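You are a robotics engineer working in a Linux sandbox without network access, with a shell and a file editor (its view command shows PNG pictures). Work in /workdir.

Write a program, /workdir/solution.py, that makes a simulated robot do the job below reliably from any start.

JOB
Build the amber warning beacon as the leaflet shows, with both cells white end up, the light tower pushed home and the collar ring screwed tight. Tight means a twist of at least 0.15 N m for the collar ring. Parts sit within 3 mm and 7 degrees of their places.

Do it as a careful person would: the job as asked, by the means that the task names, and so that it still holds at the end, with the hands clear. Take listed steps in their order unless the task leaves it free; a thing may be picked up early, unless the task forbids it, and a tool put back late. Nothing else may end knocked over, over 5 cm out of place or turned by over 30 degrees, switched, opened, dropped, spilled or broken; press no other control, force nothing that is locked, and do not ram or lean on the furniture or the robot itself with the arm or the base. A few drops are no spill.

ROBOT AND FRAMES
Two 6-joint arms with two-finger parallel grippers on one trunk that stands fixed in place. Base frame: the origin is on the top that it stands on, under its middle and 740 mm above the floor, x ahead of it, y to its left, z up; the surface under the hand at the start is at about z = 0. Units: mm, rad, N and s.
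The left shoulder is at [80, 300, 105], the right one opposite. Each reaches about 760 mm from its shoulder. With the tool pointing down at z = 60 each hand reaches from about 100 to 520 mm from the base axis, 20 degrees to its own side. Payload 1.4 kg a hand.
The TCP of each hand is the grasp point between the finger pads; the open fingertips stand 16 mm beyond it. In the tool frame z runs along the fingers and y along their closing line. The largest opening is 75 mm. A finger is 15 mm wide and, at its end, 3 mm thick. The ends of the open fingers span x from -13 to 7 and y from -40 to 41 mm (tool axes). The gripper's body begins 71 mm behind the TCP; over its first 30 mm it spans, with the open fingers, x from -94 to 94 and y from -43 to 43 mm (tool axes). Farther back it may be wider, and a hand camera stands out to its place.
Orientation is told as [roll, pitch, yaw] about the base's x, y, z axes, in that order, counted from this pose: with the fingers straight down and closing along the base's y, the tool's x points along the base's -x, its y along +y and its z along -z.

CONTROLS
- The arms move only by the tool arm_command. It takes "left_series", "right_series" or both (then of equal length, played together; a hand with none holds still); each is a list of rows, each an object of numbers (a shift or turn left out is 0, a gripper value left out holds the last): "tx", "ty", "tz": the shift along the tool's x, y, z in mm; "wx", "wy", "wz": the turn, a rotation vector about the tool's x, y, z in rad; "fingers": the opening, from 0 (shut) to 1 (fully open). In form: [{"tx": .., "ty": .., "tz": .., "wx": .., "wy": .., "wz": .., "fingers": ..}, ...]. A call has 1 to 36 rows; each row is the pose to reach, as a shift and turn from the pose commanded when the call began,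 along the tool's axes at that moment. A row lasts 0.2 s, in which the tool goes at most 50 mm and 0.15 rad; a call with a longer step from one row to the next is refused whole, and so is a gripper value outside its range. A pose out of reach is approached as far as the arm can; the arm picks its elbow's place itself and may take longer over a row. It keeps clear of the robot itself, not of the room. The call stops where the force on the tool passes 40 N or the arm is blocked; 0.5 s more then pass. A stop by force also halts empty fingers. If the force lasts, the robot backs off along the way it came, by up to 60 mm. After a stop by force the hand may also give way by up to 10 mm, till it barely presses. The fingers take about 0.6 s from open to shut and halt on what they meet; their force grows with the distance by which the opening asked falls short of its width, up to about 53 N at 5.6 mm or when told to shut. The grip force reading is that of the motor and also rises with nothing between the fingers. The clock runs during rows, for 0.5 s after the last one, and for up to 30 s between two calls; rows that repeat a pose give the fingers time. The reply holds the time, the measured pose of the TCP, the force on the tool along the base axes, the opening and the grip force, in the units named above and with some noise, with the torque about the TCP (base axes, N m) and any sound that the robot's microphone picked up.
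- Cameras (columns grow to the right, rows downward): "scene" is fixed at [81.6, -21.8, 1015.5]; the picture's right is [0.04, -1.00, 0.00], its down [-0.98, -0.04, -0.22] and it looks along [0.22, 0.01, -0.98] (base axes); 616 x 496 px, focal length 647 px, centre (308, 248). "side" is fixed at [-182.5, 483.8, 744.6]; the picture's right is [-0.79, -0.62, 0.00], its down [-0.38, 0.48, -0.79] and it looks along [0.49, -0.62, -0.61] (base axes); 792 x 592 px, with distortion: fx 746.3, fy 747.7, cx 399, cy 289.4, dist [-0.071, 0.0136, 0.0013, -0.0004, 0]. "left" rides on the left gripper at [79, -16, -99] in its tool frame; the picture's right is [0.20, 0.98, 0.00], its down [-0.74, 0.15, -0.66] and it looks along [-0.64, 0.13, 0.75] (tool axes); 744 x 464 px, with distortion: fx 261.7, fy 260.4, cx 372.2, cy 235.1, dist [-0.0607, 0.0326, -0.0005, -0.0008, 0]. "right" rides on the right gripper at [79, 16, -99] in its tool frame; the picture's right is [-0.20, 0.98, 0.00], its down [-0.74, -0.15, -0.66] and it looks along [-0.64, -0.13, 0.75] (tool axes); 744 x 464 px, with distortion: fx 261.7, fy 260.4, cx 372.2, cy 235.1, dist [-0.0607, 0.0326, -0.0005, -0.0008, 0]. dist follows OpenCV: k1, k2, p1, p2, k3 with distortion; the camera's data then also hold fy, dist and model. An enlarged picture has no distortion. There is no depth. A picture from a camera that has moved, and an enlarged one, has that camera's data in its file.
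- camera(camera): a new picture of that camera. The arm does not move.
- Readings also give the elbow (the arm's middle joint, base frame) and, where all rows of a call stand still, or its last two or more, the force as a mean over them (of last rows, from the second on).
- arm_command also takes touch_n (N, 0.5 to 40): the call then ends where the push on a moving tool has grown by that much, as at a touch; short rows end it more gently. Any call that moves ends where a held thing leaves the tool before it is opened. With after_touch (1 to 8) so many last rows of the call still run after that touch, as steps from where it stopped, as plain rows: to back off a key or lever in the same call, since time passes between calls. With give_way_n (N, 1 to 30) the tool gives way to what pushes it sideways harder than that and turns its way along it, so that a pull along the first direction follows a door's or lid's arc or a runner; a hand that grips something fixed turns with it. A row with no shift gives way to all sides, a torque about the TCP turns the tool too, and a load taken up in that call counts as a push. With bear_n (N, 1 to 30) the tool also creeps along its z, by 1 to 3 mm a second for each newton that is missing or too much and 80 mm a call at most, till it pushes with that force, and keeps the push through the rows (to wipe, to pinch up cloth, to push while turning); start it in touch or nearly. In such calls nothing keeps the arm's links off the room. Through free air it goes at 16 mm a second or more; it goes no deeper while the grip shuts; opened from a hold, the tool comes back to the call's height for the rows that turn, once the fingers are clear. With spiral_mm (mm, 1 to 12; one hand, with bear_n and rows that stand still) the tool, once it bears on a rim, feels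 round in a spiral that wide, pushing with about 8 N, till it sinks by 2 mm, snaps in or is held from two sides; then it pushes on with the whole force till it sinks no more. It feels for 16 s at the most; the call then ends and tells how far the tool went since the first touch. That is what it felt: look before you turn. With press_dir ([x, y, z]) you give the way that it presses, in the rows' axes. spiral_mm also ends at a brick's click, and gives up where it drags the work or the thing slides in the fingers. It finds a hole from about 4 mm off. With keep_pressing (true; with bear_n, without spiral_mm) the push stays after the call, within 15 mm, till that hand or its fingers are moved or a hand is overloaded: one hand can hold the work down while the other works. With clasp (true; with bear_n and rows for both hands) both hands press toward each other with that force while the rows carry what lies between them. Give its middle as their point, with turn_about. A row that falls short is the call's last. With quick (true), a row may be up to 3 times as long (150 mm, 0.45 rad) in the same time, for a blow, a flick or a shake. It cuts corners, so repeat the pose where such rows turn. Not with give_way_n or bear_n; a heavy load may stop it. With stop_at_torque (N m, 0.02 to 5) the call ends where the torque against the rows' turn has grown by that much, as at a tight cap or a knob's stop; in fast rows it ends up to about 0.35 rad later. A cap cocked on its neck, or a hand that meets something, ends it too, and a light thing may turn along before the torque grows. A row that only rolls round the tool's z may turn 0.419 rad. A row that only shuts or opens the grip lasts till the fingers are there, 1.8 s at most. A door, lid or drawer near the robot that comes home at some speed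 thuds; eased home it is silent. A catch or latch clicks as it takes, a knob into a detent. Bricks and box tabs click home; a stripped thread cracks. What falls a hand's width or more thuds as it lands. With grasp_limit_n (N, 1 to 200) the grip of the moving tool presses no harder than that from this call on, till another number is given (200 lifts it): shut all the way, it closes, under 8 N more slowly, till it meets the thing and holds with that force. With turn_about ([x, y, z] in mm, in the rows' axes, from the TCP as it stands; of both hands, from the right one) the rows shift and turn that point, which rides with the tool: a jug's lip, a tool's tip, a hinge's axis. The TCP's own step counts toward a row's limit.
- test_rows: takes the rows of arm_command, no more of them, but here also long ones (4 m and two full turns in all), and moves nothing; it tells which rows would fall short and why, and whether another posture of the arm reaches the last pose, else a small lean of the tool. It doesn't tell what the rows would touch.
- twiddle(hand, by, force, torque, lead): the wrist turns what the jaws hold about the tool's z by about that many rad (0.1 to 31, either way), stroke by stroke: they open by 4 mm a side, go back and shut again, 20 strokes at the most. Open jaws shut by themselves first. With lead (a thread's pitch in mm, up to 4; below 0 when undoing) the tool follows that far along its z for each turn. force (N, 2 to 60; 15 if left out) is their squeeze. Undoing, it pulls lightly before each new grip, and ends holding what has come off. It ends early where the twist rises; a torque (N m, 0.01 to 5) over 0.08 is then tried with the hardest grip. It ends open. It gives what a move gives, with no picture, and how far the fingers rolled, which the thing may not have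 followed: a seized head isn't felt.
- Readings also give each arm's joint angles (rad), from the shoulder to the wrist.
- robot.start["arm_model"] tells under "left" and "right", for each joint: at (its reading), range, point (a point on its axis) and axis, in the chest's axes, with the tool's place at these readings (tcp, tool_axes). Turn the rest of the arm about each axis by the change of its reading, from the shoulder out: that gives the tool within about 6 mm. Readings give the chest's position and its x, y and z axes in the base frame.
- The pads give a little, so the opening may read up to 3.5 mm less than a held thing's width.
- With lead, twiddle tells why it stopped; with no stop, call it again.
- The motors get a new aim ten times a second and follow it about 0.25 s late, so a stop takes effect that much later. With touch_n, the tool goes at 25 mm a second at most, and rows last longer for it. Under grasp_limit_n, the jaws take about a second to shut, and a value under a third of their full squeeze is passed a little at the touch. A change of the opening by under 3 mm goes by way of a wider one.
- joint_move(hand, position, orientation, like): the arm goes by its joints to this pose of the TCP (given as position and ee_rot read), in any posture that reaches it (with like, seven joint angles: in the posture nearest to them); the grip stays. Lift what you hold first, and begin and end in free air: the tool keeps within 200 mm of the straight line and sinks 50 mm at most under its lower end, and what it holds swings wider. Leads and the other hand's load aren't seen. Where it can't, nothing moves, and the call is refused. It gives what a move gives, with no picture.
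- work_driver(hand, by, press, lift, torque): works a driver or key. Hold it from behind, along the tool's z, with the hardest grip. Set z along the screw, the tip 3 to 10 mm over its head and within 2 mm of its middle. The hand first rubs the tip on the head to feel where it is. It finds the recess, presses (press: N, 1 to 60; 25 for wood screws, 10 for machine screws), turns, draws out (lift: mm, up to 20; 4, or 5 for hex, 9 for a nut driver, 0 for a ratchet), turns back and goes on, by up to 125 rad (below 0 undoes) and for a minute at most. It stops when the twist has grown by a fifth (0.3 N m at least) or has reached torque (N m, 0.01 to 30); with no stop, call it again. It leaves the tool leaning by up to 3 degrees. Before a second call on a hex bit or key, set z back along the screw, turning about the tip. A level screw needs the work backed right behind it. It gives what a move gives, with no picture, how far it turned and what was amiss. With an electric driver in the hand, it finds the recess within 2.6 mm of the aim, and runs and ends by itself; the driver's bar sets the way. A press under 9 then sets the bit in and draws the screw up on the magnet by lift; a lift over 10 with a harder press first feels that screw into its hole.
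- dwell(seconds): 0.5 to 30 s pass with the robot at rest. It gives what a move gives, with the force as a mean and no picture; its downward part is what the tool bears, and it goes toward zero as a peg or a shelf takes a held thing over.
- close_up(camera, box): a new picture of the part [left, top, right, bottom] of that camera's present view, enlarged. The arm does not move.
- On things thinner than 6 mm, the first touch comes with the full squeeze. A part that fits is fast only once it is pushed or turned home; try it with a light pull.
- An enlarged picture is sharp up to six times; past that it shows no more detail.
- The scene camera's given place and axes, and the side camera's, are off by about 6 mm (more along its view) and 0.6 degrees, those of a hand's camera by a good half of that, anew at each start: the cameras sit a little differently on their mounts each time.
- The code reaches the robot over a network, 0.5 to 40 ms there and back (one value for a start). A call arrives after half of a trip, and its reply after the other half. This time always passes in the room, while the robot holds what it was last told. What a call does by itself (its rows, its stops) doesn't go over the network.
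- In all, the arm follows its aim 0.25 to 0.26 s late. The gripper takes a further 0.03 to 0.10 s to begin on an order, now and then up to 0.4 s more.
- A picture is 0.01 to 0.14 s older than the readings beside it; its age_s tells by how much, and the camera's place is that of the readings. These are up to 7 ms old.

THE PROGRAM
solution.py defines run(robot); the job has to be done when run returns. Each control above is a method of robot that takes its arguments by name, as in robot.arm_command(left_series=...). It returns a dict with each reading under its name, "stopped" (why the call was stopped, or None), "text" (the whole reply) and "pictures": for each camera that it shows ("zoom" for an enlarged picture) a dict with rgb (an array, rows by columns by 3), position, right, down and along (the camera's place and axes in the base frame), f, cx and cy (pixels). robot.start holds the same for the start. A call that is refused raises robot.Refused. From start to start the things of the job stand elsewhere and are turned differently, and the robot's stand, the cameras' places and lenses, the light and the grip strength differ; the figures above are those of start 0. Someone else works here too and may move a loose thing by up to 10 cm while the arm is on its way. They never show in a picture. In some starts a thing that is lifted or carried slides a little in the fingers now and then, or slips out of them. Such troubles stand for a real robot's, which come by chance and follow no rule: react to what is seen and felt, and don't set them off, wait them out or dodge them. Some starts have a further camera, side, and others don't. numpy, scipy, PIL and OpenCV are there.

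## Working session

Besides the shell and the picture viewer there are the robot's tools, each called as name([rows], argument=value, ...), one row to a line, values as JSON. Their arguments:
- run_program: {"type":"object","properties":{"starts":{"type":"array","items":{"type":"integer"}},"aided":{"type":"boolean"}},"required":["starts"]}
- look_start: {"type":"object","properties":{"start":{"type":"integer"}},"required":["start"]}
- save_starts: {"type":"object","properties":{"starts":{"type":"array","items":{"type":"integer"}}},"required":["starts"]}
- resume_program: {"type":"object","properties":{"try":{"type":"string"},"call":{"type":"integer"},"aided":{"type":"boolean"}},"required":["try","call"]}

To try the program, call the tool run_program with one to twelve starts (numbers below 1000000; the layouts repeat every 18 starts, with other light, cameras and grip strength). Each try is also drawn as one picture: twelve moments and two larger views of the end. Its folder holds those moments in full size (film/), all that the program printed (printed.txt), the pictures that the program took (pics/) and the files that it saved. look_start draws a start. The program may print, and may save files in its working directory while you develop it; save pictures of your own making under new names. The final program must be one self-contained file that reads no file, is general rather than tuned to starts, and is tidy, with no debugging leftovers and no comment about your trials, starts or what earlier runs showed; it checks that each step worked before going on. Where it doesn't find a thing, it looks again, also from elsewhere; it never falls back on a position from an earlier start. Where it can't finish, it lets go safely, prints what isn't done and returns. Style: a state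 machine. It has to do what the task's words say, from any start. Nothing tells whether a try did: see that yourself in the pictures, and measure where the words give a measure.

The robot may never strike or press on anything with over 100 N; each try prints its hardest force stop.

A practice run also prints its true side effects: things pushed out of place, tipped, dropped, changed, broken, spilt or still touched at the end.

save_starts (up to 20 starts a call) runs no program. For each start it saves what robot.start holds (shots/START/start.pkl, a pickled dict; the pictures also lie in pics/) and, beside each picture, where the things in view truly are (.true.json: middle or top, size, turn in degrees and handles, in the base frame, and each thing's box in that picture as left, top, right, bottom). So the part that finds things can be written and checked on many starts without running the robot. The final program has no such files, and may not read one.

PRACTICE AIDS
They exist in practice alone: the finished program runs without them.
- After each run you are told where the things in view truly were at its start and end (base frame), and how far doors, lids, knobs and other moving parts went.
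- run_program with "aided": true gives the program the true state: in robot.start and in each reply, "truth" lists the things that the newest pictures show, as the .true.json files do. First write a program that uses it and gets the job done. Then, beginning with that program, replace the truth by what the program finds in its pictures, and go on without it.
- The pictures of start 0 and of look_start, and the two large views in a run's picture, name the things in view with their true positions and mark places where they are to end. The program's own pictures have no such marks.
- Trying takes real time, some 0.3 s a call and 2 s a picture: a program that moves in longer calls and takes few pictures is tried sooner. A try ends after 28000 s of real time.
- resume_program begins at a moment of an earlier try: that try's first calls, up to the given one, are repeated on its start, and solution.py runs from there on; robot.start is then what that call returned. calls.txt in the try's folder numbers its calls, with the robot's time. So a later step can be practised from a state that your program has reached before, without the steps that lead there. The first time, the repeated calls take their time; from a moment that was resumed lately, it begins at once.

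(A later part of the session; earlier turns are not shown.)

View /workdir/runs/068_start232/film.png

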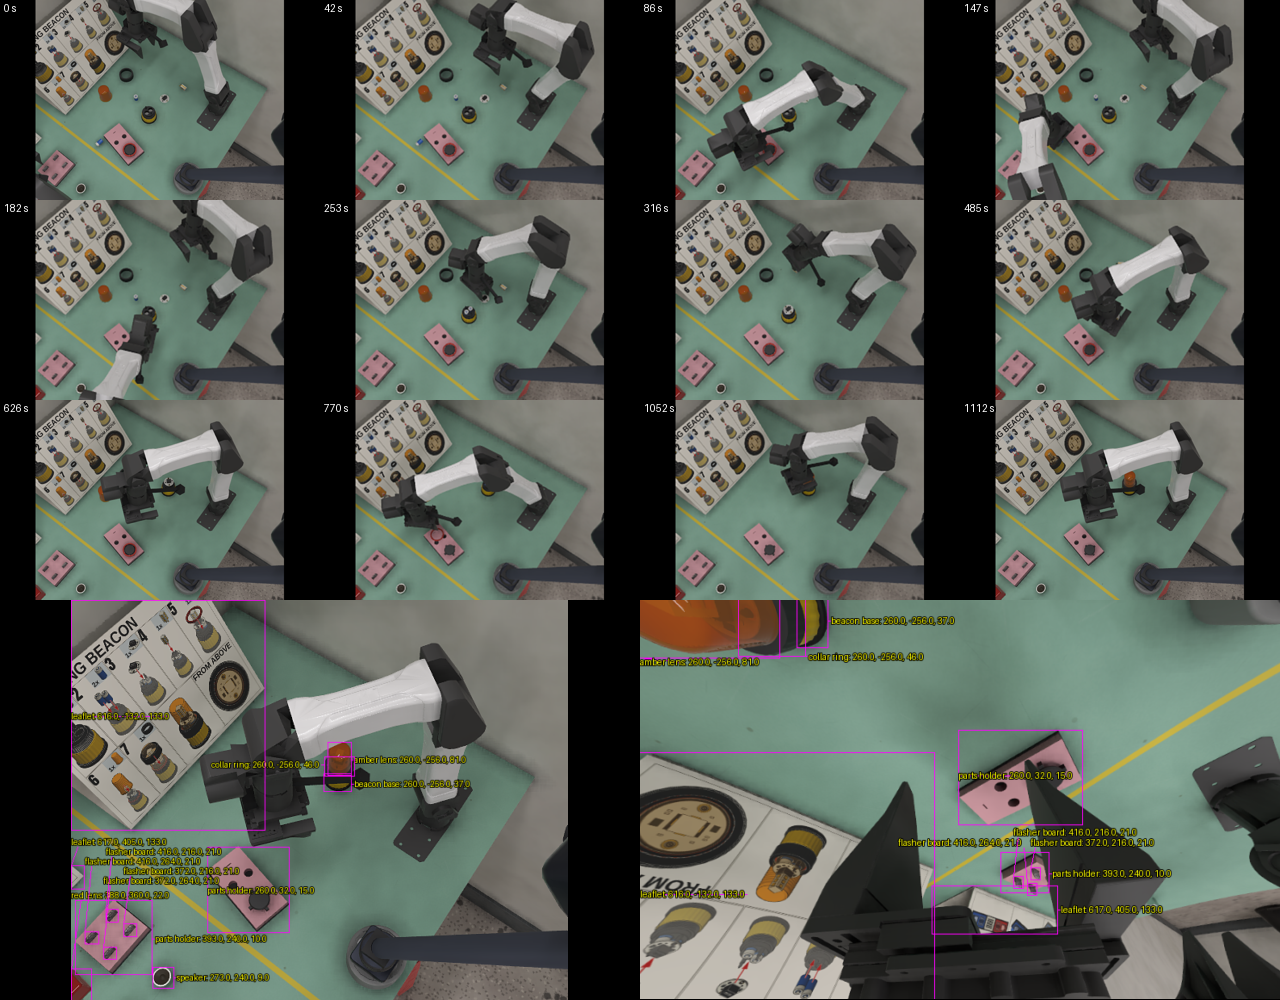

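```bash
cd /workdir && cp -r src src_v068 && awk -F'[][ ]' '$2>=195 && $2<=345' runs/068_start232/log.txt | cut -c1-220 | head -150
```

```text
[195 316s]    arm r 13  F [1.1, -0.2, 1.2] T [0.0, 0.05, -0.01] w 29.1 0.1  
[196 316s] look tower q 0.91 n 72 moved [ 3.42 -0.65  0.36] [-0.3 -0.3 -0. ] sd [2.  1.6 1.7] -> [ 374.  -300.5    7. ] yaw -93.9 tilt 90.4
[197 318s]    arm r 1  F [-0.3, 0.1, 0.1] T [0.0, 0.01, 0.02] w 29.1 0.2  
[198 319s]    arm r 2  F [-0.6, 0.7, 0.4] T [0.03, 0.03, 0.01] w 29.1 0.1  
[199 319s] look tower q 0.85 n 67 moved [ 0.87 -0.87 -0.62] [-0.1  0.3 -0. ] sd [1.7 1.5 1.5] -> [ 371.9 -300.5    6.1] yaw -94.1 tilt 89.7
[200 320s]    arm r 2  F [0.2, -0.1, 0.1] T [0.03, 0.02, 0.0] w 29.1 0.1  
[201 320s] look tower q 0.68 n 54 moved [-0.3  -0.19 -0.18] [-0.2  0.3 -0.3] sd [1.6 1.5 1.5] -> [ 370.9 -300.1    6.5] yaw -94.4 tilt 89.6
[202 322s]    arm r 2  F [0.5, -0.6, -0.8] T [0.02, 0.06, -0.01] w 17.2 0.0  
[203 322s]    arm r 1 {'grasp_limit_n': 30} F [-0.5, 0.2, 0.3] T [-0.01, 0.01, -0.01] w 12.2 28.1  
[204 324s]    arm r 4  F [-0.3, 0.6, -0.4] T [0.02, -0.01, -0.01] w 12.2 27.5  
[205 324s] look tower q 0.63 n 36 moved [ 3.93 -0.49 -0.67] [-0.2 -1.7  0.1] sd [2.5 0.6 2.5] -> [ 373.9 -301.9   26.6] yaw -94.0 tilt 91.1
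[205 324s] look tower q 0.65 n 37 moved [ 0.13 -0.11 -0.07] [-0.2  0.1 -0.2] sd [4. 4. 4.] -> [ 374.  -302.    26.6] yaw -94.1 tilt 91.1
[205 324s] STATE 205 fit
[205 324s] == FIT tower
[205 324s] INSERT right tower 3
[206 331s]    arm r 34  F [1.0, 0.6, 0.5] T [-0.05, 0.03, 0.03] w 0.0 1.4 stopped in row 28 (right hand): the held thing left the tool; the commanded pose is now the measured one stopped in row 28 (right hand): the held 
[206 331s] !! SETBACK fit the right arm did not get there: stopped in row 28 (right hand): the held thing left the tool; the commanded pose is now the measured one | sweep:807 < travel:1181 < insert:2141 < g:2681
[206 331s] == RECOVER tower
[207 332s]    arm r 2  F [0.7, 0.1, -0.1] T [0.04, -0.01, -0.01] w 16.9 0.2  
[208 333s]    arm r 1 {'grasp_limit_n': 200} F [-0.3, 0.0, 0.9] T [0.05, 0.01, -0.02] w 16.9 0.1  
[208 333s] == MEASURE tower
[208 333s] INSPECT tower
[209 340s]    arm r 30  F [0.8, -0.3, 0.5] T [-0.02, -0.02, -0.01] w 74.6 0.0  
[210 340s] look tower q 0.24 n 6 moved [-18.12  16.29  -0.02] [  -0.    -0.  -160.4] sd [12.1 12.1  1.5] -> [ 260.  -142.     6.6] yaw -109.1 tilt 90.0
[210 340s] look tower q 0.19 n 7 moved [ 8.67 29.49 -0.04] [ -0.    0.  177.7] sd [12.1 12.1  1.5] -> [ 286.8 -128.8    6.6] yaw -41.0 tilt 90.0
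[210 340s] look tower q 0.60 n 18 moved [ 14.42  10.03 -12.88] [-15.1   8.4   4.9] sd [6. 6. 7.] -> [ 283.9 -102.6   -6.3] yaw 120.7 tilt 85.1
[210 340s] look tower q 0.51 n 18 moved [-1.13  1.6  -0.15] [ 3.5 -6.3  1.5] sd [4. 4. 4.] -> [ 277.8 -104.2    7.6] yaw 128.3 tilt 82.8
[211 350s]    arm r 14  F [0.4, 0.5, -0.4] T [0.0, 0.0, -0.01] w 74.6 0.0  
[212 350s] look tower q 0.33 n 10 moved [ 9.28 14.19  0.03] [-0.  0. 48.] sd [12.4 12.4  1.6] -> [ 288.3 -143.1    6.7] yaw 89.6 tilt 90.0
[212 350s] look tower q 0.33 n 10 moved [ 9.28 14.19  0.03] [-0.  0. 48.] sd [12.4 12.4  1.6] -> [ 288.3 -143.1    6.7] yaw 179.6 tilt 90.0
[212 350s] look tower q 0.58 n 21 moved [ 5.31 -0.27 -9.86] [ 12.  -26.9   4.4] sd [6. 6. 7.] -> [ 293.6 -143.4   -3.2] yaw 103.1 tilt 62.9
[212 350s] look tower q 0.58 n 19 moved [-2.09  0.88 -0.11] [-0.8  3.2  3.3] sd [4. 4. 4.] -> [ 286.7 -137.9    6.2] yaw 106.1 tilt 66.1
[212 350s] STATE 212 fetch
[212 350s] == FETCH tower
[212 350s] DIRECT tower
[212 350s] direct => (np.float64(4.33), ('right', [1, 35], 'skew 0', 3, False)) cpu 0.5
[212 350s] PICK right tower 
[213 360s]    arm r 16  F [0.2, 0.4, 1.4] T [-0.01, -0.01, 0.01] w 28.9 0.0  
[214 360s] look tower q 0.07 n 10 moved [-5.44 -1.7   0.18] [  0.9   0.4 -11.2] sd [2.7 2.4 3.4] -> [ 281.3 -139.6    6.4] yaw 95.5 tilt 66.6
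[214 360s] look tower q 0.08 n 10 moved [-8.8  -5.48  0.1 ] [  0.3   0.1 -12.3] sd [4. 4. 4.] -> [ 272.4 -145.     6.5] yaw 83.4 tilt 66.7
[215 360s] look tower q 0.06 n 9 moved [-1.61  1.39  0.28] [-1.4 -0.7 -1.3] sd [5.7 5.6 3.5] -> [ 285.1 -136.5    6.5] yaw 103.9 tilt 65.5
[215 360s] !! SETBACK fetch the tower is not where it was expected | must_see:1978 < surround:2018 < pick:2032 < g:2681
[215 360s] == RECOVER tower
[216 363s]    arm r 3  F [-0.8, -0.4, -0.8] T [0.01, -0.01, 0.01] w 28.9 0.0  
[216 363s] == MEASURE tower
[216 363s] INSPECT tower
[217 365s]    arm r 4  F [1.9, 1.5, 1.0] T [0.02, 0.02, 0.01] w 74.6 0.1  
[218 365s] look tower q 0.32 n 12 moved [ 4.49 24.97  0.09] [-0.   0.  98.5] sd [12.1 12.1  1.5] -> [ 290.5 -113.3    6.7] yaw -164.3 tilt 90.0
[218 365s] look tower q 0.32 n 10 moved [ 7.87 12.33  0.01] [ -0.    0.  174.9] sd [12.1 12.1  1.5] -> [ 294.1 -123.     6.7] yaw -20.0 tilt 90.0
[218 365s] look tower q 0.56 n 22 moved [  5.99  -0.08 -14.38] [ 19.5 -23.3   6.4] sd [6. 6. 7.] -> [ 278.  -114.9   -7.7] yaw -171.2 tilt 73.9
[218 365s] look tower q 0.64 n 21 moved [-2.24  0.23  0.04] [-0.3  0.1 -0.3] sd [4. 4. 4.] -> [ 271.7 -114.9    7.9] yaw -171.8 tilt 74.0
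[218 365s] STATE 218 fetch
[218 365s] == FETCH tower
[218 365s] DIRECT tower
[218 365s] direct => (inf, None) cpu 0.7
[218 365s] STAGED tower
[218 365s] staged => None cpu 0.7
[218 365s] == MAKE_ROOM tower
[218 365s] !! SETBACK make_room no way to take the tower to its place | make_room:2472 < g:2733
[218 365s] == RECOVER tower
[218 365s] STATE 218 site
[218 365s] == SITE tower
[218 365s] SITE 
[218 365s] site => ('right', [5.5, 0.0], 'skew 0', 0.0, '[ 220. -105.    0.] yaw 80.7 tilt 0.0') cpu 49.4
[218 365s] PICK right base 
[219 397s]    arm r 10  F [1.7, 1.2, 0.1] T [0.02, 0.02, -0.01] w 74.6 0.1  
[220 397s] look base q 0.78 n 192 moved [0.5  0.52 0.21] [ 0.1 -0.1 -0.2] sd [1.6 1.6 1.5] -> [ 254.9 -113.6    0.2] yaw 78.2 tilt 0.2
[221 399s]    arm r 1  F [-0.4, -0.2, -0.3] T [0.03, 0.01, 0.0] w 74.6 0.0  
[222 401s]    arm r 6  F [-0.6, -0.3, 0.9] T [-0.02, -0.01, -0.05] w 74.6 0.1  
[223 401s] look base q 0.77 n 198 moved [ 1.15  0.05 -0.64] [ 0.1 -0.  -0.4] sd [1.6 1.5 1.4] -> [ 255.8 -113.9   -0.6] yaw 77.9 tilt 0.2
[224 403s]    arm r 3  F [-0.2, 0.8, -0.1] T [0.02, 0.03, -0.03] w 74.6 0.1  
[225 404s]    arm r 1  F [1.1, 0.9, 0.3] T [0.0, 0.03, 0.02] w 74.6 0.0  
[226 404s] look base q 0.79 n 205 moved [ 0.79 -0.25 -0.45] [ 0.1  0.  -0.4] sd [1.5 1.5 1.4] -> [ 255.7 -114.2   -0.5] yaw 77.7 tilt 0.2
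[227 405s]    arm r 2  F [-0.9, -0.2, 0.2] T [0.01, 0.01, 0.01] w 59.5 0.1  
[228 406s]    arm r 1 {'grasp_limit_n': 25} F [-0.3, 0.5, 0.1] T [-0.05, -0.02, 0.01] w 53.8 21.0  
[229 409s]    arm r 9  F [0.2, 0.9, -3.7] T [-0.01, 0.03, 0.0] w 53.8 21.0  
[230 409s] look base q 0.73 n 179 moved [ 0.01  0.01 -0.21] [-0.1 -0.  -0.1] sd [2.1 1.5 2.5] -> [ 254.6 -115.3   55.8] yaw 77.9 tilt 0.8
[230 409s] PUT_DOWN right 
[231 411s]    arm r 4  F [0.0, -0.3, -2.0] T [-0.01, -0.01, 0.04] w 53.8 21.1  
[232 411s] look base q 0.76 n 185 moved [ 0.05  0.03 -0.17] [ 0.   0.  -0.2] sd [2.1 1.5 2.5] -> [ 223.  -104.4   26.9] yaw 80.4 tilt 0.4
[233 413s]    arm r 2  F [-0.4, -0.8, -1.8] T [0.0, 0.0, 0.03] w 53.8 20.9  
[234 414s]    arm r 4  F [-0.4, -0.2, -2.2] T [-0.03, 0.0, 0.02] w 53.8 20.9  
[235 415s]    arm r 2  F [-0.1, 1.2, 0.3] T [0.0, -0.02, -0.01] w 65.8 0.1  
[236 416s]    arm r 1 {'grasp_limit_n': 200} F [0.2, 0.4, 0.1] T [0.01, 0.0, -0.03] w 65.8 0.1  
[237 418s]    arm r 6  F [0.1, -0.1, -0.5] T [0.01, -0.05, 0.01] w 65.8 0.1  
[238 418s] look base q 0.76 n 194 moved [-0.54 -0.08  0.39] [0.1 0.1 0.1] sd [3.4 3.4 1.5] -> [ 219.5 -105.1    0.4] yaw 80.8 tilt 0.1
[238 418s] STATE 238 fetch
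[238 418s] == FETCH tower
[238 418s] DIRECT tower
[238 418s] direct => (inf, None) cpu 1.0
[238 418s] STAGED tower
[238 418s] staged => ('right', [0, -24], 'skew 13', 0.0, '[145.   60.    8.4] yaw 8.2 tilt 90.0') cpu 1.3
[238 418s] PICK right tower 
[239 428s]    arm r 26  F [-0.2, -0.2, 0.7] T [-0.02, 0.0, 0.0] w 34.8 0.0  
[240 428s] look tower q 0.07 n 8 moved [-7.18  2.4   1.3 ] [-2.8  1.4 -2.4] sd [2.3 2.3 4. ] -> [ 264.3 -112.6    9.1] yaw -176.6 tilt 74.4
[240 428s] look tower q 0.08 n 7 moved [ 0.42  1.6  -0.11] [  1.2  -0.8 -12.1] sd [4. 4. 4.] -> [ 264.7 -111.     9. ] yaw 172.4 tilt 74.2
[241 428s] look tower q 0.06 n 7 moved [-7.78  6.48  0.72] [-1.3  0.4 -1.9] sd [5.5 5.5 4.1] -> [ 263.7 -108.5    8.6] yaw -174.6 tilt 74.0
[241 428s] look tower q 0.08 n 7 moved [ 0.25 -0.43 -0.37] [ 1.1 -1.  -9.5] sd [4. 4. 4.] -> [ 264.  -108.9    8.2] yaw 176.9 tilt 73.5
[241 428s] !! SETBACK fetch the tower is not where it was expected | must_see:1978 < surround:2018 < pick:2032 < g:2681
[241 428s] == RECOVER tower
[241 428s] == MEASURE tower
[241 428s] INSPECT tower
[242 436s]    arm r 24  F [0.5, 0.3, 1.2] T [0.03, 0.01, -0.02] w 74.9 0.1  
[243 436s] look tower q 0.16 n 8 moved [-22.47   4.01   0.01] [   0.     0.  -145.6] sd [12.1 12.1  1.5] -> [ 248.4 -114.3    6.7] yaw -47.8 tilt 90.0
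[243 436s] look tower q 0.31 n 9 moved [-21.1   28.77   0.01] [   0.   -0. -170.] sd [12.1 12.1  1.5] -> [250.  -86.6   6.7] yaw -3.9 tilt 90.0
[243 436s] look tower q 0.50 n 12 moved [0.08 1.97 0.62] [-8.4 -4.   4.7] sd [6. 6. 7.] -> [226.5 -83.    7.3] yaw 173.2 tilt 85.9
[244 444s]    arm r 13  F [1.2, 0.2, -0.2] T [-0.01, 0.03, 0.0] w 74.9 0.1  
[245 444s] look tower q 0.46 n 12 moved [-30.44  -6.31   0.04] [   0.    -0.  -115.6] sd [12.4 12.4  1.6] -> [ 240.4 -123.1    6.7] yaw -29.1 tilt 90.0
[245 444s] look tower q 0.46 n 12 moved [-30.44  -6.31   0.04] [   0.    -0.  -115.6] sd [12.4 12.4  1.6] -> [ 240.4 -123.1    6.7] yaw 60.9 tilt 90.0
[245 444s] look tower q 0.59 n 20 moved [ 0.51 -0.62 -0.1 ] [  1.1 -10.3   1.2] sd [6. 6. 7.] -> [ 240.9 -123.7    6.6] yaw -18.8 tilt 95.8
[246 452s]    arm r 13  F [-0.8, -0.2, 0.5] T [0.0, 0.01, 0.0] w 74.9 0.1  
[247 452s] look tower q 0.20 n 9 moved [-35.21  -3.32  -0.05] [ -0.    0.  -18.4] sd [13.2 13.2  1.8] -> [ 247.1 -113.8    6.6] yaw -47.5 tilt 90.0
[247 452s] look tower q 0.23 n 10 moved [-35.65  -1.88  -0.01] [ -0.   -0.  -12.2] sd [13.2 13.2  1.8] -> [ 246.7 -112.3    6.6] yaw 48.7 tilt 90.0
[247 452s] look tower q 0.46 n 11 moved [-3.98  2.15 -0.45] [ 23.4 -14.5   3.1] sd [6. 6. 7.] -> [ 242.7 -110.2    6.2] yaw 46.7 tilt 117.2
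[247 452s] look tower q 0.67 n 16 moved [ 0.01  0.69 -0.09] [13.1  0.6 -2.3] sd [4. 4. 4.] -> [ 241.4 -111.7   16.6] yaw 27.3 tilt 126.4
[247 452s] STATE 247 fetch
[247 452s] == FETCH tower
[247 452s] DIRECT tower
[247 452s] direct => (inf, None) cpu 0.2
[247 452s] STAGED tower
[247 452s] staged => None cpu 0.3
[247 452s] == MAKE_ROOM tower
[247 452s] !! SETBACK make_room no way to take the tower to its place | make_room:2472 < g:2733
[247 452s] == RECOVER tower
[247 452s] STATE 247 site
[247 452s] == SITE tower
[247 452s] SITE 
[247 452s] site => ('right', [0.26, 0.0], 'skew 0', 0.0, '[ 235. -210.    0.] yaw 57.3 tilt 0.0') cpu 53.3
[247 452s] PICK right base 
[248 485s]    arm r 14  F [0.3, 0.1, 0.3] T [-0.01, -0.02, 0.0] w 74.9 0.1  
[249 485s] look base q 0.76 n 185 moved [0.69 0.91 0.28] [ 0.2 -0.1  0.2] sd [1.7 1.7 1.5] -> [ 220.4 -104.2    0.3] yaw 80.9 tilt 0.2
[250 487s]    arm r 1  F [-0.3, -0.1, 0.4] T [0.01, 0.03, 0.0] w 74.9 0.1  
[251 488s]    arm r 6  F [0.2, -0.3, 1.7] T [-0.03, 0.07, -0.03] w 74.9 0.1  
[252 488s] look base q 0.76 n 195 moved [ 1.28  0.16 -0.74] [ 0.1 -0.   0.6] sd [1.5 1.6 1.5] -> [ 221.2 -104.6   -0.7] yaw 81.4 tilt 0.2
[253 490s]    arm r 3  F [-0.3, -0.5, 0.3] T [-0.03, 0.03, 0.0] w 74.9 0.1  
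[254 491s]    arm r 1  F [0.6, 0.1, 0.0] T [0.03, 0.01, -0.02] w 74.9 0.0  
[255 492s]    arm r 1  F [0.2, -1.8, 0.6] T [0.04, -0.02, 0.04] w 74.9 0.1  
[256 493s]    arm r 1  F [0.1, 1.5, 0.2] T [-0.03, -0.06, 0.04] w 74.9 0.0  
[257 493s]    arm r 1  F [-0.3, -0.4, 0.3] T [-0.01, 0.01, 0.0] w 74.9 0.0  
[258 493s] look base q 0.75 n 191 moved [0.72 0.03 0.12] [ 0.1 -0.   0.2] sd [1.5 1.5 1.5] -> [ 221.  -104.7    0.1] yaw 81.1 tilt 0.2
[259 496s]    arm r 2  F [-0.2, -1.3, -0.3] T [-0.01, -0.01, -0.01] w 58.8 0.0  
[260 497s]    arm r 1 {'grasp_limit_n': 25} F [0.4, 0.0, 0.9] T [-0.05, 0.1, -0.01] w 54.3 26.1  
[261 499s]    arm r 9  F [-0.3, -0.8, -0.9] T [0.02, 0.02, 0.01] w 35.9 23.0  
[262 499s] look base q 0.11 n 28 moved [2.41 1.46 0.27] [11.7  0.6 -0.5] sd [0.7 2.5 2.5] -> [ 223.1 -103.3   63.4] yaw 80.5 tilt 11.6
[262 499s] look base q 0.16 n 36 moved [-2.16 -5.58 -2.92] [11.7 -0.1 -0.6] sd [4. 4. 4.] -> [ 220.9 -108.9   60.4] yaw 80.0 tilt 23.3
[263 499s] look base q 0.18 n 55 moved [ -2.98 -14.74  -3.41] [10.6  0.1 -0.6] sd [5.  5.6 2.7] -> [ 217.7 -119.5   59.7] yaw 80.4 tilt 10.4
[263 499s] look base q 0.19 n 59 moved [-0.42  1.8  -1.2 ] [ 1.4 -0.5  8.2] sd [4. 4. 4.] -> [ 217.3 -117.7   58.5] yaw 88.6 tilt 11.7
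[263 499s] !! SETBACK site the base is not where it was expected | must_see:1978 < pick:2043 < g:2681 < carry_out:2484
[263 499s] == RECOVER tower
[264 505s]    arm r 2  F [-0.4, 0.4, 0.3] T [0.0, -0.03, -0.01] w 59.0 0.0  
```

```bash
cd /workdir && cat src/70_job.py
```

```text
# ---------------------------------------------------------------- the job

EASY, PATIENCE, STAMINA, LEVEL = 2.8, 6, 30, 2.5 * DEG


class Job:
    """The state machine. Each state is a method that gives the next one; `decide` picks the step that is due."""

    def __init__(self, robot):
        self.hands = Hands(Link(robot))
        self.world, self.planner, self.base = self.hands.world, self.hands.planner, self.hands.base
        self.survey = Survey(self.hands.link, self.world)
        self.screwing = Screwing(self.hands, self.world.arms[0])
        self.sited = self.tight = False
        self.placed, self.setback, self.tries = None, None, 0
        self.visits, self.setbacks, self.stagings = (collections.Counter() for _ in range(3))

    def run(self):
        state = self.begin
        while state is not None:
            stage = len(self.waiting), state.__name__
            self.visits[stage] += 1
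            if self.setbacks[stage] >= PATIENCE or (self.visits[stage] > STAMINA and state != self.decide):
                state = self.finish
            try:
                state = state()
            except Setback as setback:
                print(f"{state.__name__}: {setback}")
                self.setback, state = setback, self.recover
                self.setbacks[stage] += 1

    @property
    def waiting(self):
        """The parts that are still to be fitted, in the leaflet's order."""
        return [part for part in self.world.parts if part.kind in SEAT_HEIGHTS and not part.fitted]

    @property
    def due(self):
        """The part whose turn it is. Of the two cells, one that lies comes first, as it needs the nearer well."""
        alike = [part for part in self.waiting if part.kind == self.waiting[0].kind]
        return min(alike, key=lambda part: (part.lost, part.parent is None, part.quarters != 1), default=None)

    @property
    def holding(self):
        return next((arm for arm in self.world.arms if arm.held), None)

    def begin(self):
        for arm in self.world.arms:
            arm.find_fingers()
        self.survey.locate()
        self.world.park()
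        return self.decide

    def decide(self):
        due, arm = self.due, self.holding
        if arm and not self.base.lost:
            return self.fit if arm.held is due and self.tries < 2 and not self.base.rough else self.set_aside
        if not arm and any(part.rough and not part.lost for part in self.world.parts):
            return self.measure
        if self.base.lost or (due and due.lost):
            return self.search
        if self.placed:
            return self.check
        if due is None:
            return self.finish if self.tight else self.screw
        if overturned(due):
            return self.right
        if not self.sited:
            return self.site
        return self.unseat if due.on_boss else self.fetch

    def search(self):
        self.survey.locate()
        for part in (self.base, self.due):
            if part and part.lost:
                self.survey.refuted.clear()
                raise Setback(f"the {part.kind} is nowhere to be seen")
        return self.decide

    def measure(self):
        """Looks from close by at one of the things that have only been seen from afar."""
        hand = self.world.arms[0].pose[:3, 3]
        part = min((part for part in self.world.parts if part.rough and not part.lost),
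                   key=lambda part: (part is not self.base, norm(part.middle - hand)))
        try:
            self.hands.inspect(part)
        except Missing:
            self.survey.refuted.append((part.kind, part.middle))
            raise
        if part.on_boss:
            self.survey.find_holder(part)
        self.sited &= part.kind != "cell" or not part.quarters
        return self.decide

    def site(self):
        """Sets the base where the hand can fit every part and turn the collar."""
        parts = [part for part in self.waiting if not part.lost and not overturned(part)]
        plan = None if self.world.part("tower").fitted else self.planner.site(parts)
        if plan is None or self.carry_out(plan, self.base):
            self.sited = True
        return self.decide

    def right(self):
        """Turns a part that has fallen over a step toward upright."""
        part = self.due
        part.disturbed, plan = True, self.planner.righting(part)
        if plan is None:
            return self.make_room
        self.carry_out(plan, part)
        return self.decide

    def unseat(self):
        """Moves the seal ring off its boss, to where it can be taken by its wall."""
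        part = self.due
        plan = self.planner.unseating(part)
        if plan is None:
            return self.make_room
        if plan.arm.calibrated:
            self.hands.unseat(plan.arm, part, plan.grasp, plan.spot)
        else:
            self.hands.calibrate(plan.arm, part)
        return self.decide

    def fetch(self):
        """Takes the part that is due; if it cannot go to its seat as it lies, it is laid down better first."""
        part = self.due
        cost, plan = self.planner.direct(part)
        if cost > EASY and (plan is None or self.stagings[part] < 1):
            plan = self.planner.staged(part) or plan
        if plan is None or self.stagings[part] > PATIENCE:
            return self.make_room
        if self.carry_out(plan, part) and plan.spot is not None:
            self.stagings[part] += 1
        return self.decide

    def make_room(self):
        """The part that is due cannot be taken. A loose part is moved out of its way; if there is none, the base is
        sited anew, and the hand makes do with less room."""
        clearing = self.planner.clearing(self.due)
        if clearing is None:
            self.sited = False
            self.planner.cramped.add(self.due)
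            raise Setback(f"no way to take the {self.due.kind} to its place")
        neighbour, plan = clearing
        self.carry_out(plan, neighbour)
        return self.decide

    def carry_out(self, plan, part):
        """Takes a part as planned, and lays it down if the plan says so. An arm is calibrated before its first use."""
        if not plan.arm.calibrated:
            self.hands.calibrate(plan.arm, part)
            return False
        self.tries = 0
        self.survey.refuted.clear()
        self.hands.pick(plan.arm, part, plan.grasp)
        if plan.spot is not None:
            self.hands.put_down(plan.arm, plan.spot)
        return True

    def set_aside(self):
        arm = self.holding
        self.sited &= arm.held is not self.base
        self.hands.put_down(arm, self.planner.aside(arm, arm.held))
        return self.decide

    def fit(self):
        hands, arm = self.hands, self.holding
        part = arm.held
        self.tries += 1
        cost, part.seat, release = self.planner.best_seat(arm, part, inverse(part.local), arm.opening, gap=0.4)
        if cost == np.inf:
            return self.set_aside
        hands.insert(arm, part, release)
        home = part.kind != "tower" or hands.link.snapped
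        if part.kind == "collar":
            hands.set_on_thread(arm, part)
        hands.release(arm, HANDLING[part.kind].clear)
        part.ride(self.base, self.base.pose @ part.seat)
        self.placed = part
        hands.withdraw(arm)
        return self.check if home and part.kind != "seal" else self.settle

    def settle(self):
        """Presses the tower home, or centres the seal ring so that it drops onto its shoulder."""
        self.tries += 1
        if self.placed.kind == "tower":
            self.hands.press_on(self.world.arms[0], self.placed, SNAP_FORCES)
        else:
            self.hands.centre_seal(self.world.arms[0])
        return self.check

    def check(self):
        """Looks whether the part that was put in sits in its place. If it does not, the tower and the seal ring are
        settled again; any other part is taken again as it is."""
        part = self.placed
        base, pose = self.hands.inspect(self.base, part)
        error = twist_to(base @ part.seat, pose)
        part.fitted = norm(error[:2]) < 2.8 and -4 < error[2] < 2.2 and norm(error[3:5]) < 7 * DEG
        may_settle = part.kind == "seal" or (part.kind == "tower" and norm(error[:2]) < 4)
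        if may_settle and not part.fitted and self.tries < PATIENCE:
            return self.settle
        self.placed = None
        if not part.fitted:
            part.local = inverse(base) @ pose
            raise Setback(f"the {part.kind} does not sit in its place")
        self.world.shunned.clear()
        self.tries = 0
        return self.level if part.kind == "seal" else self.decide

    def level(self):
        """The seal ring may have rocked the board on its posts in passing; a touch on the tower sets it level again."""
        tower = self.world.part("tower")
        base, pose = self.hands.inspect(self.base, tower)
        if tilt_of(inverse(base) @ pose) < LEVEL or self.tries == 2:
            return self.decide
        self.tries += 1
        self.hands.press_on(self.world.arms[0], tower, LEVEL_FORCES)
        return self.level

    def screw(self):
        if not self.screwing.run_down():
            if self.screwing.turned > 10 * np.pi:
                raise Setback("the collar does not take the thread")
            self.screwing.height()
            return self.decide
        if self.screwing.height() > COLLAR_HOME + 2.5:
            self.screwing.back_off()
            raise Setback("the collar binds before it is home")
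        return self.tighten

    def tighten(self):
        twist = self.screwing.tighten()
        self.tight = twist > TIGHT and abs(self.screwing.height() - COLLAR_HOME) < 2.5
        if twist > 2 * SNUG and not self.tight:
            raise Setback("the collar is not tight yet")
        return self.decide

    def recover(self):
        """Takes stock after a setback: what has left the hand, what has gone missing; then the hand is drawn clear."""
        arm, missing, self.setback = self.holding, getattr(self.setback, "part", None), None
        self.world.shunned += [(arm, arm.joints) for arm in self.world.arms]
        if arm and not self.hands.holds(arm):
            self.dropped(arm, arm.held)
        elif missing and not carried_by(missing, self.world.arms):
            self.miss(missing)
        for arm in self.world.arms:
            if arm.fell_short:
                arm.back_out()
            self.hands.withdraw(arm)
        return self.decide

    def dropped(self, arm, part):
        """A part has left the hand. It is looked for in its seat if it was over that, or else on the table below."""
        self.hands.release(arm, HANDLING[part.kind].width + 4 - arm.opening)
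        part.disturbed = True
        if part.seat is not None and norm(part.middle - self.base.middle) < 20:
            part.ride(self.base, self.base.pose @ part.seat)
            self.placed = part
        else:
            part.rest(posed(part.shape, POSTURES[part.kind][0], part.middle, yaw_of(part.pose)), ROUGH)
            self.sited &= part is not self.base

    def miss(self, part):
        """A part was not seen where it should be. First it is given a closer look, then it is searched for."""
        if part.fitted:
            part.fitted, self.placed = False, part
            return
        lost, part.disturbed = part.rough or part.parent is not None, part.disturbed or not part.rough
        part.rest(part.pose, ROUGH)
        part.lost = lost
        self.sited &= part is not self.base
        self.placed = None if part is self.placed else self.placed

    def finish(self):
        """Lays down what is still held, takes the hands away, and tells how the job stands."""
        for step in (self.set_aside, self.recover, self.set_aside, self.recover, self.retreat):
            try:
                if self.holding or step == self.retreat:
                    step()
            except Setback as setback:
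                print(setback)
        undone = [f"fitting the {part.kind}" for part in self.waiting] + ["tightening the collar"] * (not self.tight)
        print("Not done: " + ", ".join(undone) if undone else "The beacon is built.")

    def retreat(self):
        for arm in self.world.arms:
            self.hands.withdraw(arm)
        arm = self.world.arms[0]
        self.world.travel(arm, max((arm.lookout(*lookout) for lookout in LOOKOUTS),
                                   key=lambda q: self.world.room(arm, q, FULL_OPENING)))


def run(robot):
    Job(robot).run()
```

```bash
cd /workdir && awk -F'[][ ]' '$2>=264 && $2<=345' runs/068_start232/log.txt | grep -v '   arm ' | cut -c1-200 | head -90; ls runs/068_start232/my | awk -F_ '$1>=205 && $1<=320' | tr '\n' ' '
```

```text
[266 506s] == MEASURE tower
[266 506s] INSPECT base
[268 509s] look base q 0.78 n 337 moved [-0.8  -3.53  0.21] [-0.   0.1  4.1] sd [12.1 12.1  1.5] -> [ 220.3 -108.2    0.2] yaw 85.1 tilt 0.1
[268 509s] STATE 268 site
[268 509s] == SITE tower
[268 509s] SITE 
[268 509s] site => ('right', [5.76, 0.0], 'skew 0', 0.0, '[ 265. -255.    0.] yaw 42.4 tilt 0.0') cpu 41.9
[268 509s] PICK right base 
[270 540s] look base q 0.77 n 193 moved [-0.83  0.72  0.09] [ 0.1 -0.1 -0.2] sd [1.6 1.6 1.5] -> [ 219.6 -107.4    0.1] yaw 84.9 tilt 0.1
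[273 544s] look base q 0.80 n 207 moved [ 0.47  0.01 -0.37] [-0.  -0.1 -0.3] sd [1.6 1.6 1.4] -> [ 220.4 -107.8   -0.4] yaw 84.7 tilt 0.1
[279 549s] look base q 0.79 n 208 moved [-0.26 -0.05 -0.21] [-0.  -0.  -0.3] sd [1.5 1.5 1.4] -> [ 219.9 -107.9   -0.2] yaw 84.5 tilt 0.0
[283 554s] look base q 0.73 n 181 moved [-0.03 -0.07 -0.08] [-0.1 -0.1  0.1] sd [1.5 2.1 2.5] -> [ 219.2 -107.4   59.8] yaw 84.7 tilt 0.5
[283 554s] PUT_DOWN right 
[285 558s] look base q 0.74 n 185 moved [ 0.   -0.   -0.04] [-0.  0.  0.] sd [2.4 0.8 2.5] -> [ 266.2 -254.2   25.5] yaw 42.4 tilt 0.3
[290 564s] == MEASURE tower
[290 564s] INSPECT base
[292 565s] look base q 0.86 n 374 moved [-0.95 -1.78  0.21] [-0.2  0.   0.2] sd [12.2 12.1  1.5] -> [ 264.  -256.8    0.2] yaw 42.6 tilt 0.2
[292 565s] STATE 292 fetch
[292 565s] == FETCH tower
[292 565s] DIRECT tower
[292 565s] direct => (inf, None) cpu 0.3
[292 565s] STAGED tower
[292 565s] staged => ('right', [0, 12], 'skew 0', 0.0, '[280.  -75.    7.7] yaw 27.3 tilt 90.0') cpu 0.4
[292 565s] PICK right tower 
[294 578s] look tower q 0.00 n 0 moved [-2.4 -5.6  0. ] [0. 0. 0.] sd [1.8 2.2 4.2] -> [ 238.9 -117.3   16.6] yaw 27.3 tilt 126.4
[294 578s] look tower q 0.00 n 0 moved [ 2.48 -7.31  0.01] [ 12. -12.   0.] sd [4. 4. 4.] -> [ 241.4 -124.6   16.6] yaw 25.5 tilt 143.3
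[294 578s] look tower q 0.00 n 0 moved [-2.34  2.35  0.02] [ -0.   -0.  -23.9] sd [4. 4. 4.] -> [ 231.9 -126.6   23.3] yaw 1.7 tilt 143.3
[295 578s] look tower q 0.00 n 0 moved [ -6.56 -14.81  -0.  ] [  0.  -0. -24.] sd [5.3 5.5 4.3] -> [ 234.8 -126.5   16.6] yaw 3.3 tilt 126.4
[295 578s] look tower q 0.00 n 0 moved [-4.9  -8.43 -0.12] [-12.   11.9  -0. ] sd [4. 4. 4.] -> [ 229.9 -134.9   16.4] yaw 15.2 tilt 111.0
[295 578s] !! SETBACK fetch the tower is not where it was expected | must_see:1978 < surround:2018 < pick:2032 < g:2681
[295 578s] == RECOVER tower
[296 582s] == MEASURE tower
[296 582s] INSPECT tower
[298 584s] look tower q 0.00 n 0 moved [-22.5 -15.    0. ] [-0.  0. 12.] sd [12.1 12.1  1.4] -> [ 221.7 -129.     6.6] yaw -63.6 tilt 90.0
[298 584s] look tower q 0.00 n 0 moved [-6.98 37.78  0.01] [  -0.     0.  -124.1] sd [12.1 12.1  1.4] -> [235.  -72.4   6.7] yaw -76.5 tilt 90.0
[298 584s] look tower q 0.00 n 0 moved [0.  7.2 0. ] [-12.  24.   0.] sd [6. 6. 7.] -> [ 221.7 -121.8    6.6] yaw -63.6 tilt 63.2
[300 590s] look tower q 0.00 n 0 moved [-25.    17.38  -0.  ] [ -0.   0. -10.] sd [12.4 12.4  1.6] -> [218.7 -95.1   6.6] yaw -73.6 tilt 90.0
[300 590s] look tower q 0.00 n 0 moved [-25.    17.38  -0.  ] [ -0.   0. -10.] sd [12.4 12.4  1.6] -> [218.7 -95.1   6.6] yaw 16.4 tilt 90.0
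[300 590s] look tower q 0.00 n 0 moved [-12.93   0.26  11.16] [-0.1 24.  -0. ] sd [6. 6. 7.] -> [205.7 -94.8  17.8] yaw -79.2 tilt 67.0
[302 598s] look tower q 0.00 n 0 moved [ 19.85 -17.41  -0.  ] [  -0.     0.  -107.6] sd [13.2 13.2  1.8] -> [ 264.  -131.1    6.6] yaw 178.8 tilt 90.0
[302 598s] look tower q 0.00 n 0 moved [ 19.85 -17.41  -0.  ] [  -0.     0.  -107.6] sd [13.2 13.2  1.8] -> [ 264.  -131.1    6.6] yaw -91.2 tilt 90.0
[302 598s] !! SETBACK measure the tower is not where it was expected | inspect:2000 < g:2681 < measure:2415 < g:2733
[302 598s] == RECOVER tower
[302 598s] STATE 302 search
[302 598s] == SEARCH tower
[306 598s] scan scene cpu 21 found [] lost ['tower']
[314 626s] scan scene cpu 27 found [] lost ['tower']
[322 657s] scan scene cpu 14 found [('tower', 369, -336, 0.79)] lost []
[323 657s] == MEASURE tower
[323 657s] INSPECT tower
[325 675s] look tower q 0.97 n 152 moved [-3.06 -0.14 -0.09] [0.  0.2 0.2] sd [12.2 12.2  1.6] -> [ 372.8 -331.5    6.6] yaw -56.5 tilt 89.8
[325 675s] look tower q 0.88 n 136 moved [-3.08 -0.12 -0.08] [0.1 0.3 0.3] sd [12.2 12.2  1.6] -> [ 372.8 -331.4    6.6] yaw 33.6 tilt 89.8
[325 675s] STATE 325 fetch
[325 675s] == FETCH tower
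[325 675s] DIRECT tower
[325 675s] direct => (np.float64(1.02), ('right', [0, -30], 'skew 0', 3, False)) cpu 0.6
[325 675s] PICK right tower 
[327 681s] look tower q 0.94 n 74 moved [ 0.55 -0.06 -0.23] [-0.1 -0.4  0.5] sd [1.7 1.7 1.5] -> [ 373.4 -331.5    6.4] yaw -55.4 tilt 90.3
[330 683s] look tower q 0.87 n 69 moved [ 0.92  0.09 -1.03] [ 0.1 -0.6  0.1] sd [1.6 1.5 1.5] -> [ 373.9 -331.3    5.6] yaw -55.6 tilt 90.5
[337 688s] look tower q 0.78 n 62 moved [ 0.65  1.03 -0.53] [ 0.  -0.5  0.3] sd [1.5 1.5 1.5] -> [ 373.7 -330.5    6.1] yaw -55.3 tilt 90.5
[341 692s] look tower q 0.67 n 40 moved [ 2.22  1.33 -1.02] [ 0.6 -0.6  0.4] sd [2.1 1.5 2.5] -> [ 373.7 -330.1   28.2] yaw -55.7 tilt 90.8
[341 692s] STATE 341 fit
[341 692s] == FIT tower
[341 692s] INSERT right tower 3
[342 699s] ALIGN right tower 22 1.5
[343 699s] look base q 0.72 n 28 moved [-1.16  3.16  0.75] [-0.6  0.1 -0.4] sd [2.  2.2 1.7] -> [ 263.  -253.3    0.8] yaw -137.9 tilt 0.7
[343 699s] look board q 0.97 n 33 moved [ 0.37 -1.81  0.22] [0.2 0.2 0.7] sd [1. 1. 2.] -> [ 263.6 -254.3   67. ] yaw -137.1 tilt 0.6
[343 699s] look tower q 0.72 n 43 moved [ 0.8  -1.79 -0.43] [0.1 0.8 0.4] sd [1.8 1.9 2.5] -> [ 264.7 -257.2  103.1] yaw 42.9 tilt 0.7
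[343 699s]   off tower away 2.23 side -1.90 h 25.34 [ 0.3  0.1 -0.2]
[345 701s] look base q 0.88 n 38 moved [-0.47  0.45  1.13] [-0.5  0.1 -0.4] sd [1.7 1.6 1.6] -> [ 263.5 -254.8    1.1] yaw -138.2 tilt 0.6
[345 701s] look board q 1.00 n 39 moved [ 0.17 -0.34 -0.42] [0.5 0.  1.1] sd [1. 1. 2.] -> [ 263.8 -254.5   66.7] yaw -137.0 tilt 0.1
[345 701s] look tower q 0.70 n 42 moved [ 0.43 -0.48 -1.11] [0.2 0.5 0.2] sd [1.8 1.9 2.5] -> [ 264.1 -255.2  100.1] yaw 43.3 tilt 0.6
[345 701s]   off tower away 0.34 side -0.43 h 22.77 [0.1 0.  0. ]
205_tower.jpg 210_tower.jpg 212_tower.jpg 214_tower.jpg 215_tower.jpg 218_tower.jpg 220_base.jpg 223_base.jpg 226_base.jpg 230_base.jpg 232_base.jpg 238_base.jpg 240_tower.jpg 241_tower.jpg 243_tower.jpg 245_tower.jpg 247_tower.jpg 249_base.jpg 252_base.jpg 258_base.jpg 262_base.jpg 263_base.jpg 268_base.jpg 270_base.jpg 273_base.jpg 279_base.jpg 283_base.jpg 285_base.jpg 292_base.jpg 294_tower.jpg 295_tower.jpg 298_tower.jpg 300_tower.jpg 302_tower.jpg 
```

```bash
cd /workdir && d=runs/068_start232/my && python mont.py pics/m1.png 3 440 $d/210_tower.jpg $d/212_tower.jpg $d/218_tower.jpg $d/243_tower.jpg $d/245_tower.jpg $d/247_tower.jpg $d/258_base.jpg $d/262_base.jpg $d/268_base.jpg; cat src/60_skills.py | sed -n 1,140p
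```

```text
# ---------------------------------------------------------------- looking, taking and putting

MIN_QUALITY, RECOGNISED, GOOD = 0.45, 0.55, 0.66
PINCH, FEEL = 0.95, 2.5
GIVE, SNAP_FORCES, LEVEL_FORCES = 0.23, (3, 6, 8, 10, 12, 14, 17, 20), (2, 3)
GRIP_DOUBT = np.array([0.5, 0.3, 0.5, 0.015, 0.03, 0.015])
SLIP_DOUBT = np.array([2.5, 0.6, 2.5, 0.03, 0.12, 0.03])
SEAT_DOUBT = np.array([1.0, 1.0, 2.0, 0.04, 0.04, 0.04])
ASKEW = np.array([4.0, 4.0, 4.0, 0.14, 0.14, 0.14])
LEANING = np.array([6.0, 6.0, 7.0, 0.3, 0.3, 0.2])


def turned_doubt(spread, pose):
    """The covariance, in base axes, of deviations that are given along the axes of a pose."""
    axes = np.kron(np.eye(2), pose[:3, :3])
    return (axes * spread ** 2) @ axes.T


def find_askew(view, shape, result, spread):
    """Tries whether a thing that fits poorly has tilted; gives the better fit. One that reaches into the table is
    too far from the eye, and is drawn nearer."""
    if result.quality >= GOOD:
        return result
    tilted = find(view, shape, result.pose, np.diag(spread ** 2))
    sunk, sight = apply(tilted.pose, shape.cloud)[:, 2].min(), tilted.pose[:3, 3] - view.eye
    if sunk < -3:
        tilted = find(view, shape, shifted(tilted.pose, -sunk * sight / sight[2]), np.diag(ASKEW ** 2))
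    return tilted if tilted.quality > max(result.quality + 0.15, RECOGNISED) and tilted.count > result.count else result


def find_turn(view, shape, result):
    """Tries every turn of a thing that is round but for its small features; gives the best fit."""
    spread, yaws = [1, 1, 1, 0.01, 0.01, 0.1], np.arange(0, shape.period, 15 * DEG)
    poses = [fit(view, shape, result.pose @ upright(0 * UP, yaw), spread).pose for yaw in yaws]
    return max([result] + [fit(view, shape, pose, spread, 1.0) for pose in poses], key=lambda result: result.quality)


def end_for_end(pose):
    middle = apply(pose, UP * TOWER_HEIGHT / 2)
    return upright(middle, np.pi) @ shifted(pose, -middle)


def blades_seen(view, pose):
    """The tower's ends differ only by its blades. Tells how well a view bears them out: from -1, where they are
    missing, over 0, where they would be hidden, to 1."""
    points = apply(pose, BLADE_POINTS)
    shown = ~view.hidden(points, [(SHAPES["tower"], pose)] + view.screens)
    yellow = view.read(view.logs, view.project(points)[None])[0] @ CUES["yellow"]
    return float((np.clip(4 * yellow - 1.6, -1, 1) * shown).mean())


def over(pose, height, part):
    """The pose of the tool at which the part that it holds is so high over a pose."""
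    return shifted(pose, UP * height) @ inverse(part.local)


class Hands:
    """The skills that the job is made of."""

    def __init__(self, link):
        self.link = link
        self.arms = [Arm(link, "right"), Arm(link, "left")]
        self.world, self.calibration = World(self.arms), Calibration(self.arms)
        self.planner, self.base = Planner(self.world), self.world.base
        self.grip, self.width, self.pinched = None, None, PINCH_WIDTH - 0.7

    def look(self, arm, *parts, astray=0.0):
        """Measures parts in one enlarged picture; `astray` allows for their having moved by so many mm.
        Gives their poses as they are seen from the hand, and None for a part that is not seen."""
        extra = np.diag((astray * np.array([1, 1, 0.2, 0.002, 0.002, 0.03]) / 3) ** 2)
        doubts = {part: self.doubt(arm, part) + extra for part in parts}
        pad = 2 + 3 * np.sqrt(max(max(doubt[0, 0], doubt[1, 1]) for doubt in doubts.values()))
        view, tool = arm.snap(np.vstack([part.points for part in parts]), pad), arm.pose
        fingers, results = arm.fingers, {}
        for part, doubt in doubts.items():
            view.screens = [fingers] + [(other.shape, other.pose) for other in self.world.around(part, part.middle)
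                                        if other.margin < 5 and not (part.rough and other.parent is part)]
            expected = results[part.parent].pose @ part.local if part.parent in results else part.pose
            if part.parent is self.base and self.base not in results:
                doubt = doubt + self.doubt(arm, self.base)
            result = self.recognise(view, part, doubt) if part.rough else find(view, part.shape, expected, doubt)
            if part.kind == "tower" and not part.parent:
                if blades_seen(view, end_for_end(result.pose)) > blades_seen(view, result.pose) + 0.6:
                    continue
            if part.parent or part.disturbed:
                level, result = result, find_askew(view, part.shape, result, LEANING if part.rough else ASKEW)
                if result is not level and not part.parent:
                    part.rest(result.pose, ASKEW)
            if result.quality >= (RECOGNISED if part.rough else MIN_QUALITY):
                results[part] = result
        seen = {part: inverse(tool) @ result.pose for part, result in results.items()}
        for part, result in results.items():
            result.pose = arm.pose @ seen[part]
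            if part is arm.held:
                seen[part] = self.update_grip(arm, result)
            elif part.mark is not None:
                shift = (result.pose - part.pose)[:2, 3]
                if shift @ np.linalg.solve((doubts[part] - extra)[:2, :2], shift) > 9:
                    part.rest(levelled(part.mark.guess, result.pose), NUDGED)
                self.calibration.add(arm, part.mark, result)
                part.margin = 0.0
        return [arm.pose @ seen[part] if part in seen else None for part in parts]

    def recognise(self, view, part, doubt):
        """Finds out how a part rests that only the fixed cameras have seen."""
        place = part.middle
        poses = [posed(part.shape, posture, place, yaw_of(part.pose @ inverse(posture))) for posture in part.postures]
        results = [find(view, self.world.figure(part), pose, doubt) for pose in poses]
        merits = [result.quality - 0.03 * rank for rank, result in enumerate(results)]
        if part.kind == "tower":
            results += [fit(view, part.shape, end_for_end(result.pose), doubt, 1.0) for result in results]
            merits = [result.quality * (1 + 0.3 * blades_seen(view, result.pose)) - 0.03 * (rank % 2)
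                      for rank, result in enumerate(results)]
        result = results[np.argmax(merits)]
        pose = min(poses, key=lambda pose: norm((pose - result.pose)[2] * [30, 30, 30, 1]))
        if part is self.base:
            result = find_turn(view, self.world.figure(part), result)
        pose = levelled(pose, result.pose)
        part.rest(shifted(pose, place - middle_of(part.shape, pose)), part.mark.spread)
        return result

    def doubt(self, arm, part):
        if part.mark is not None:
            return self.calibration.doubt(arm, part.mark)
        return turned_doubt(SLIP_DOUBT, arm.pose) if part is arm.held else np.diag(SEAT_DOUBT ** 2)

    def update_grip(self, arm, result):
        """Weighs a sighting of the held part against how it was taken. A part that has slid is taken as seen."""
        tool = arm.pose
        prior, noise = turned_doubt(GRIP_DOUBT, tool), fit_noise(result, arm.camera[:3, 3])
        change = twist_to(tool @ self.grip, result.pose)
        weighed = np.linalg.solve(prior + noise, change)
        if change @ weighed > 20:
            self.grip = arm.held.local = inverse(tool) @ result.pose
        else:
            arm.held.local = inverse(tool) @ nudged(tool @ self.grip, prior @ weighed)
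        return arm.held.local

    def must_see(self, arm, *parts, besides=()):
        """Gives the poses of parts, after a wider search if need be. Parts `besides` them may be hidden."""
```

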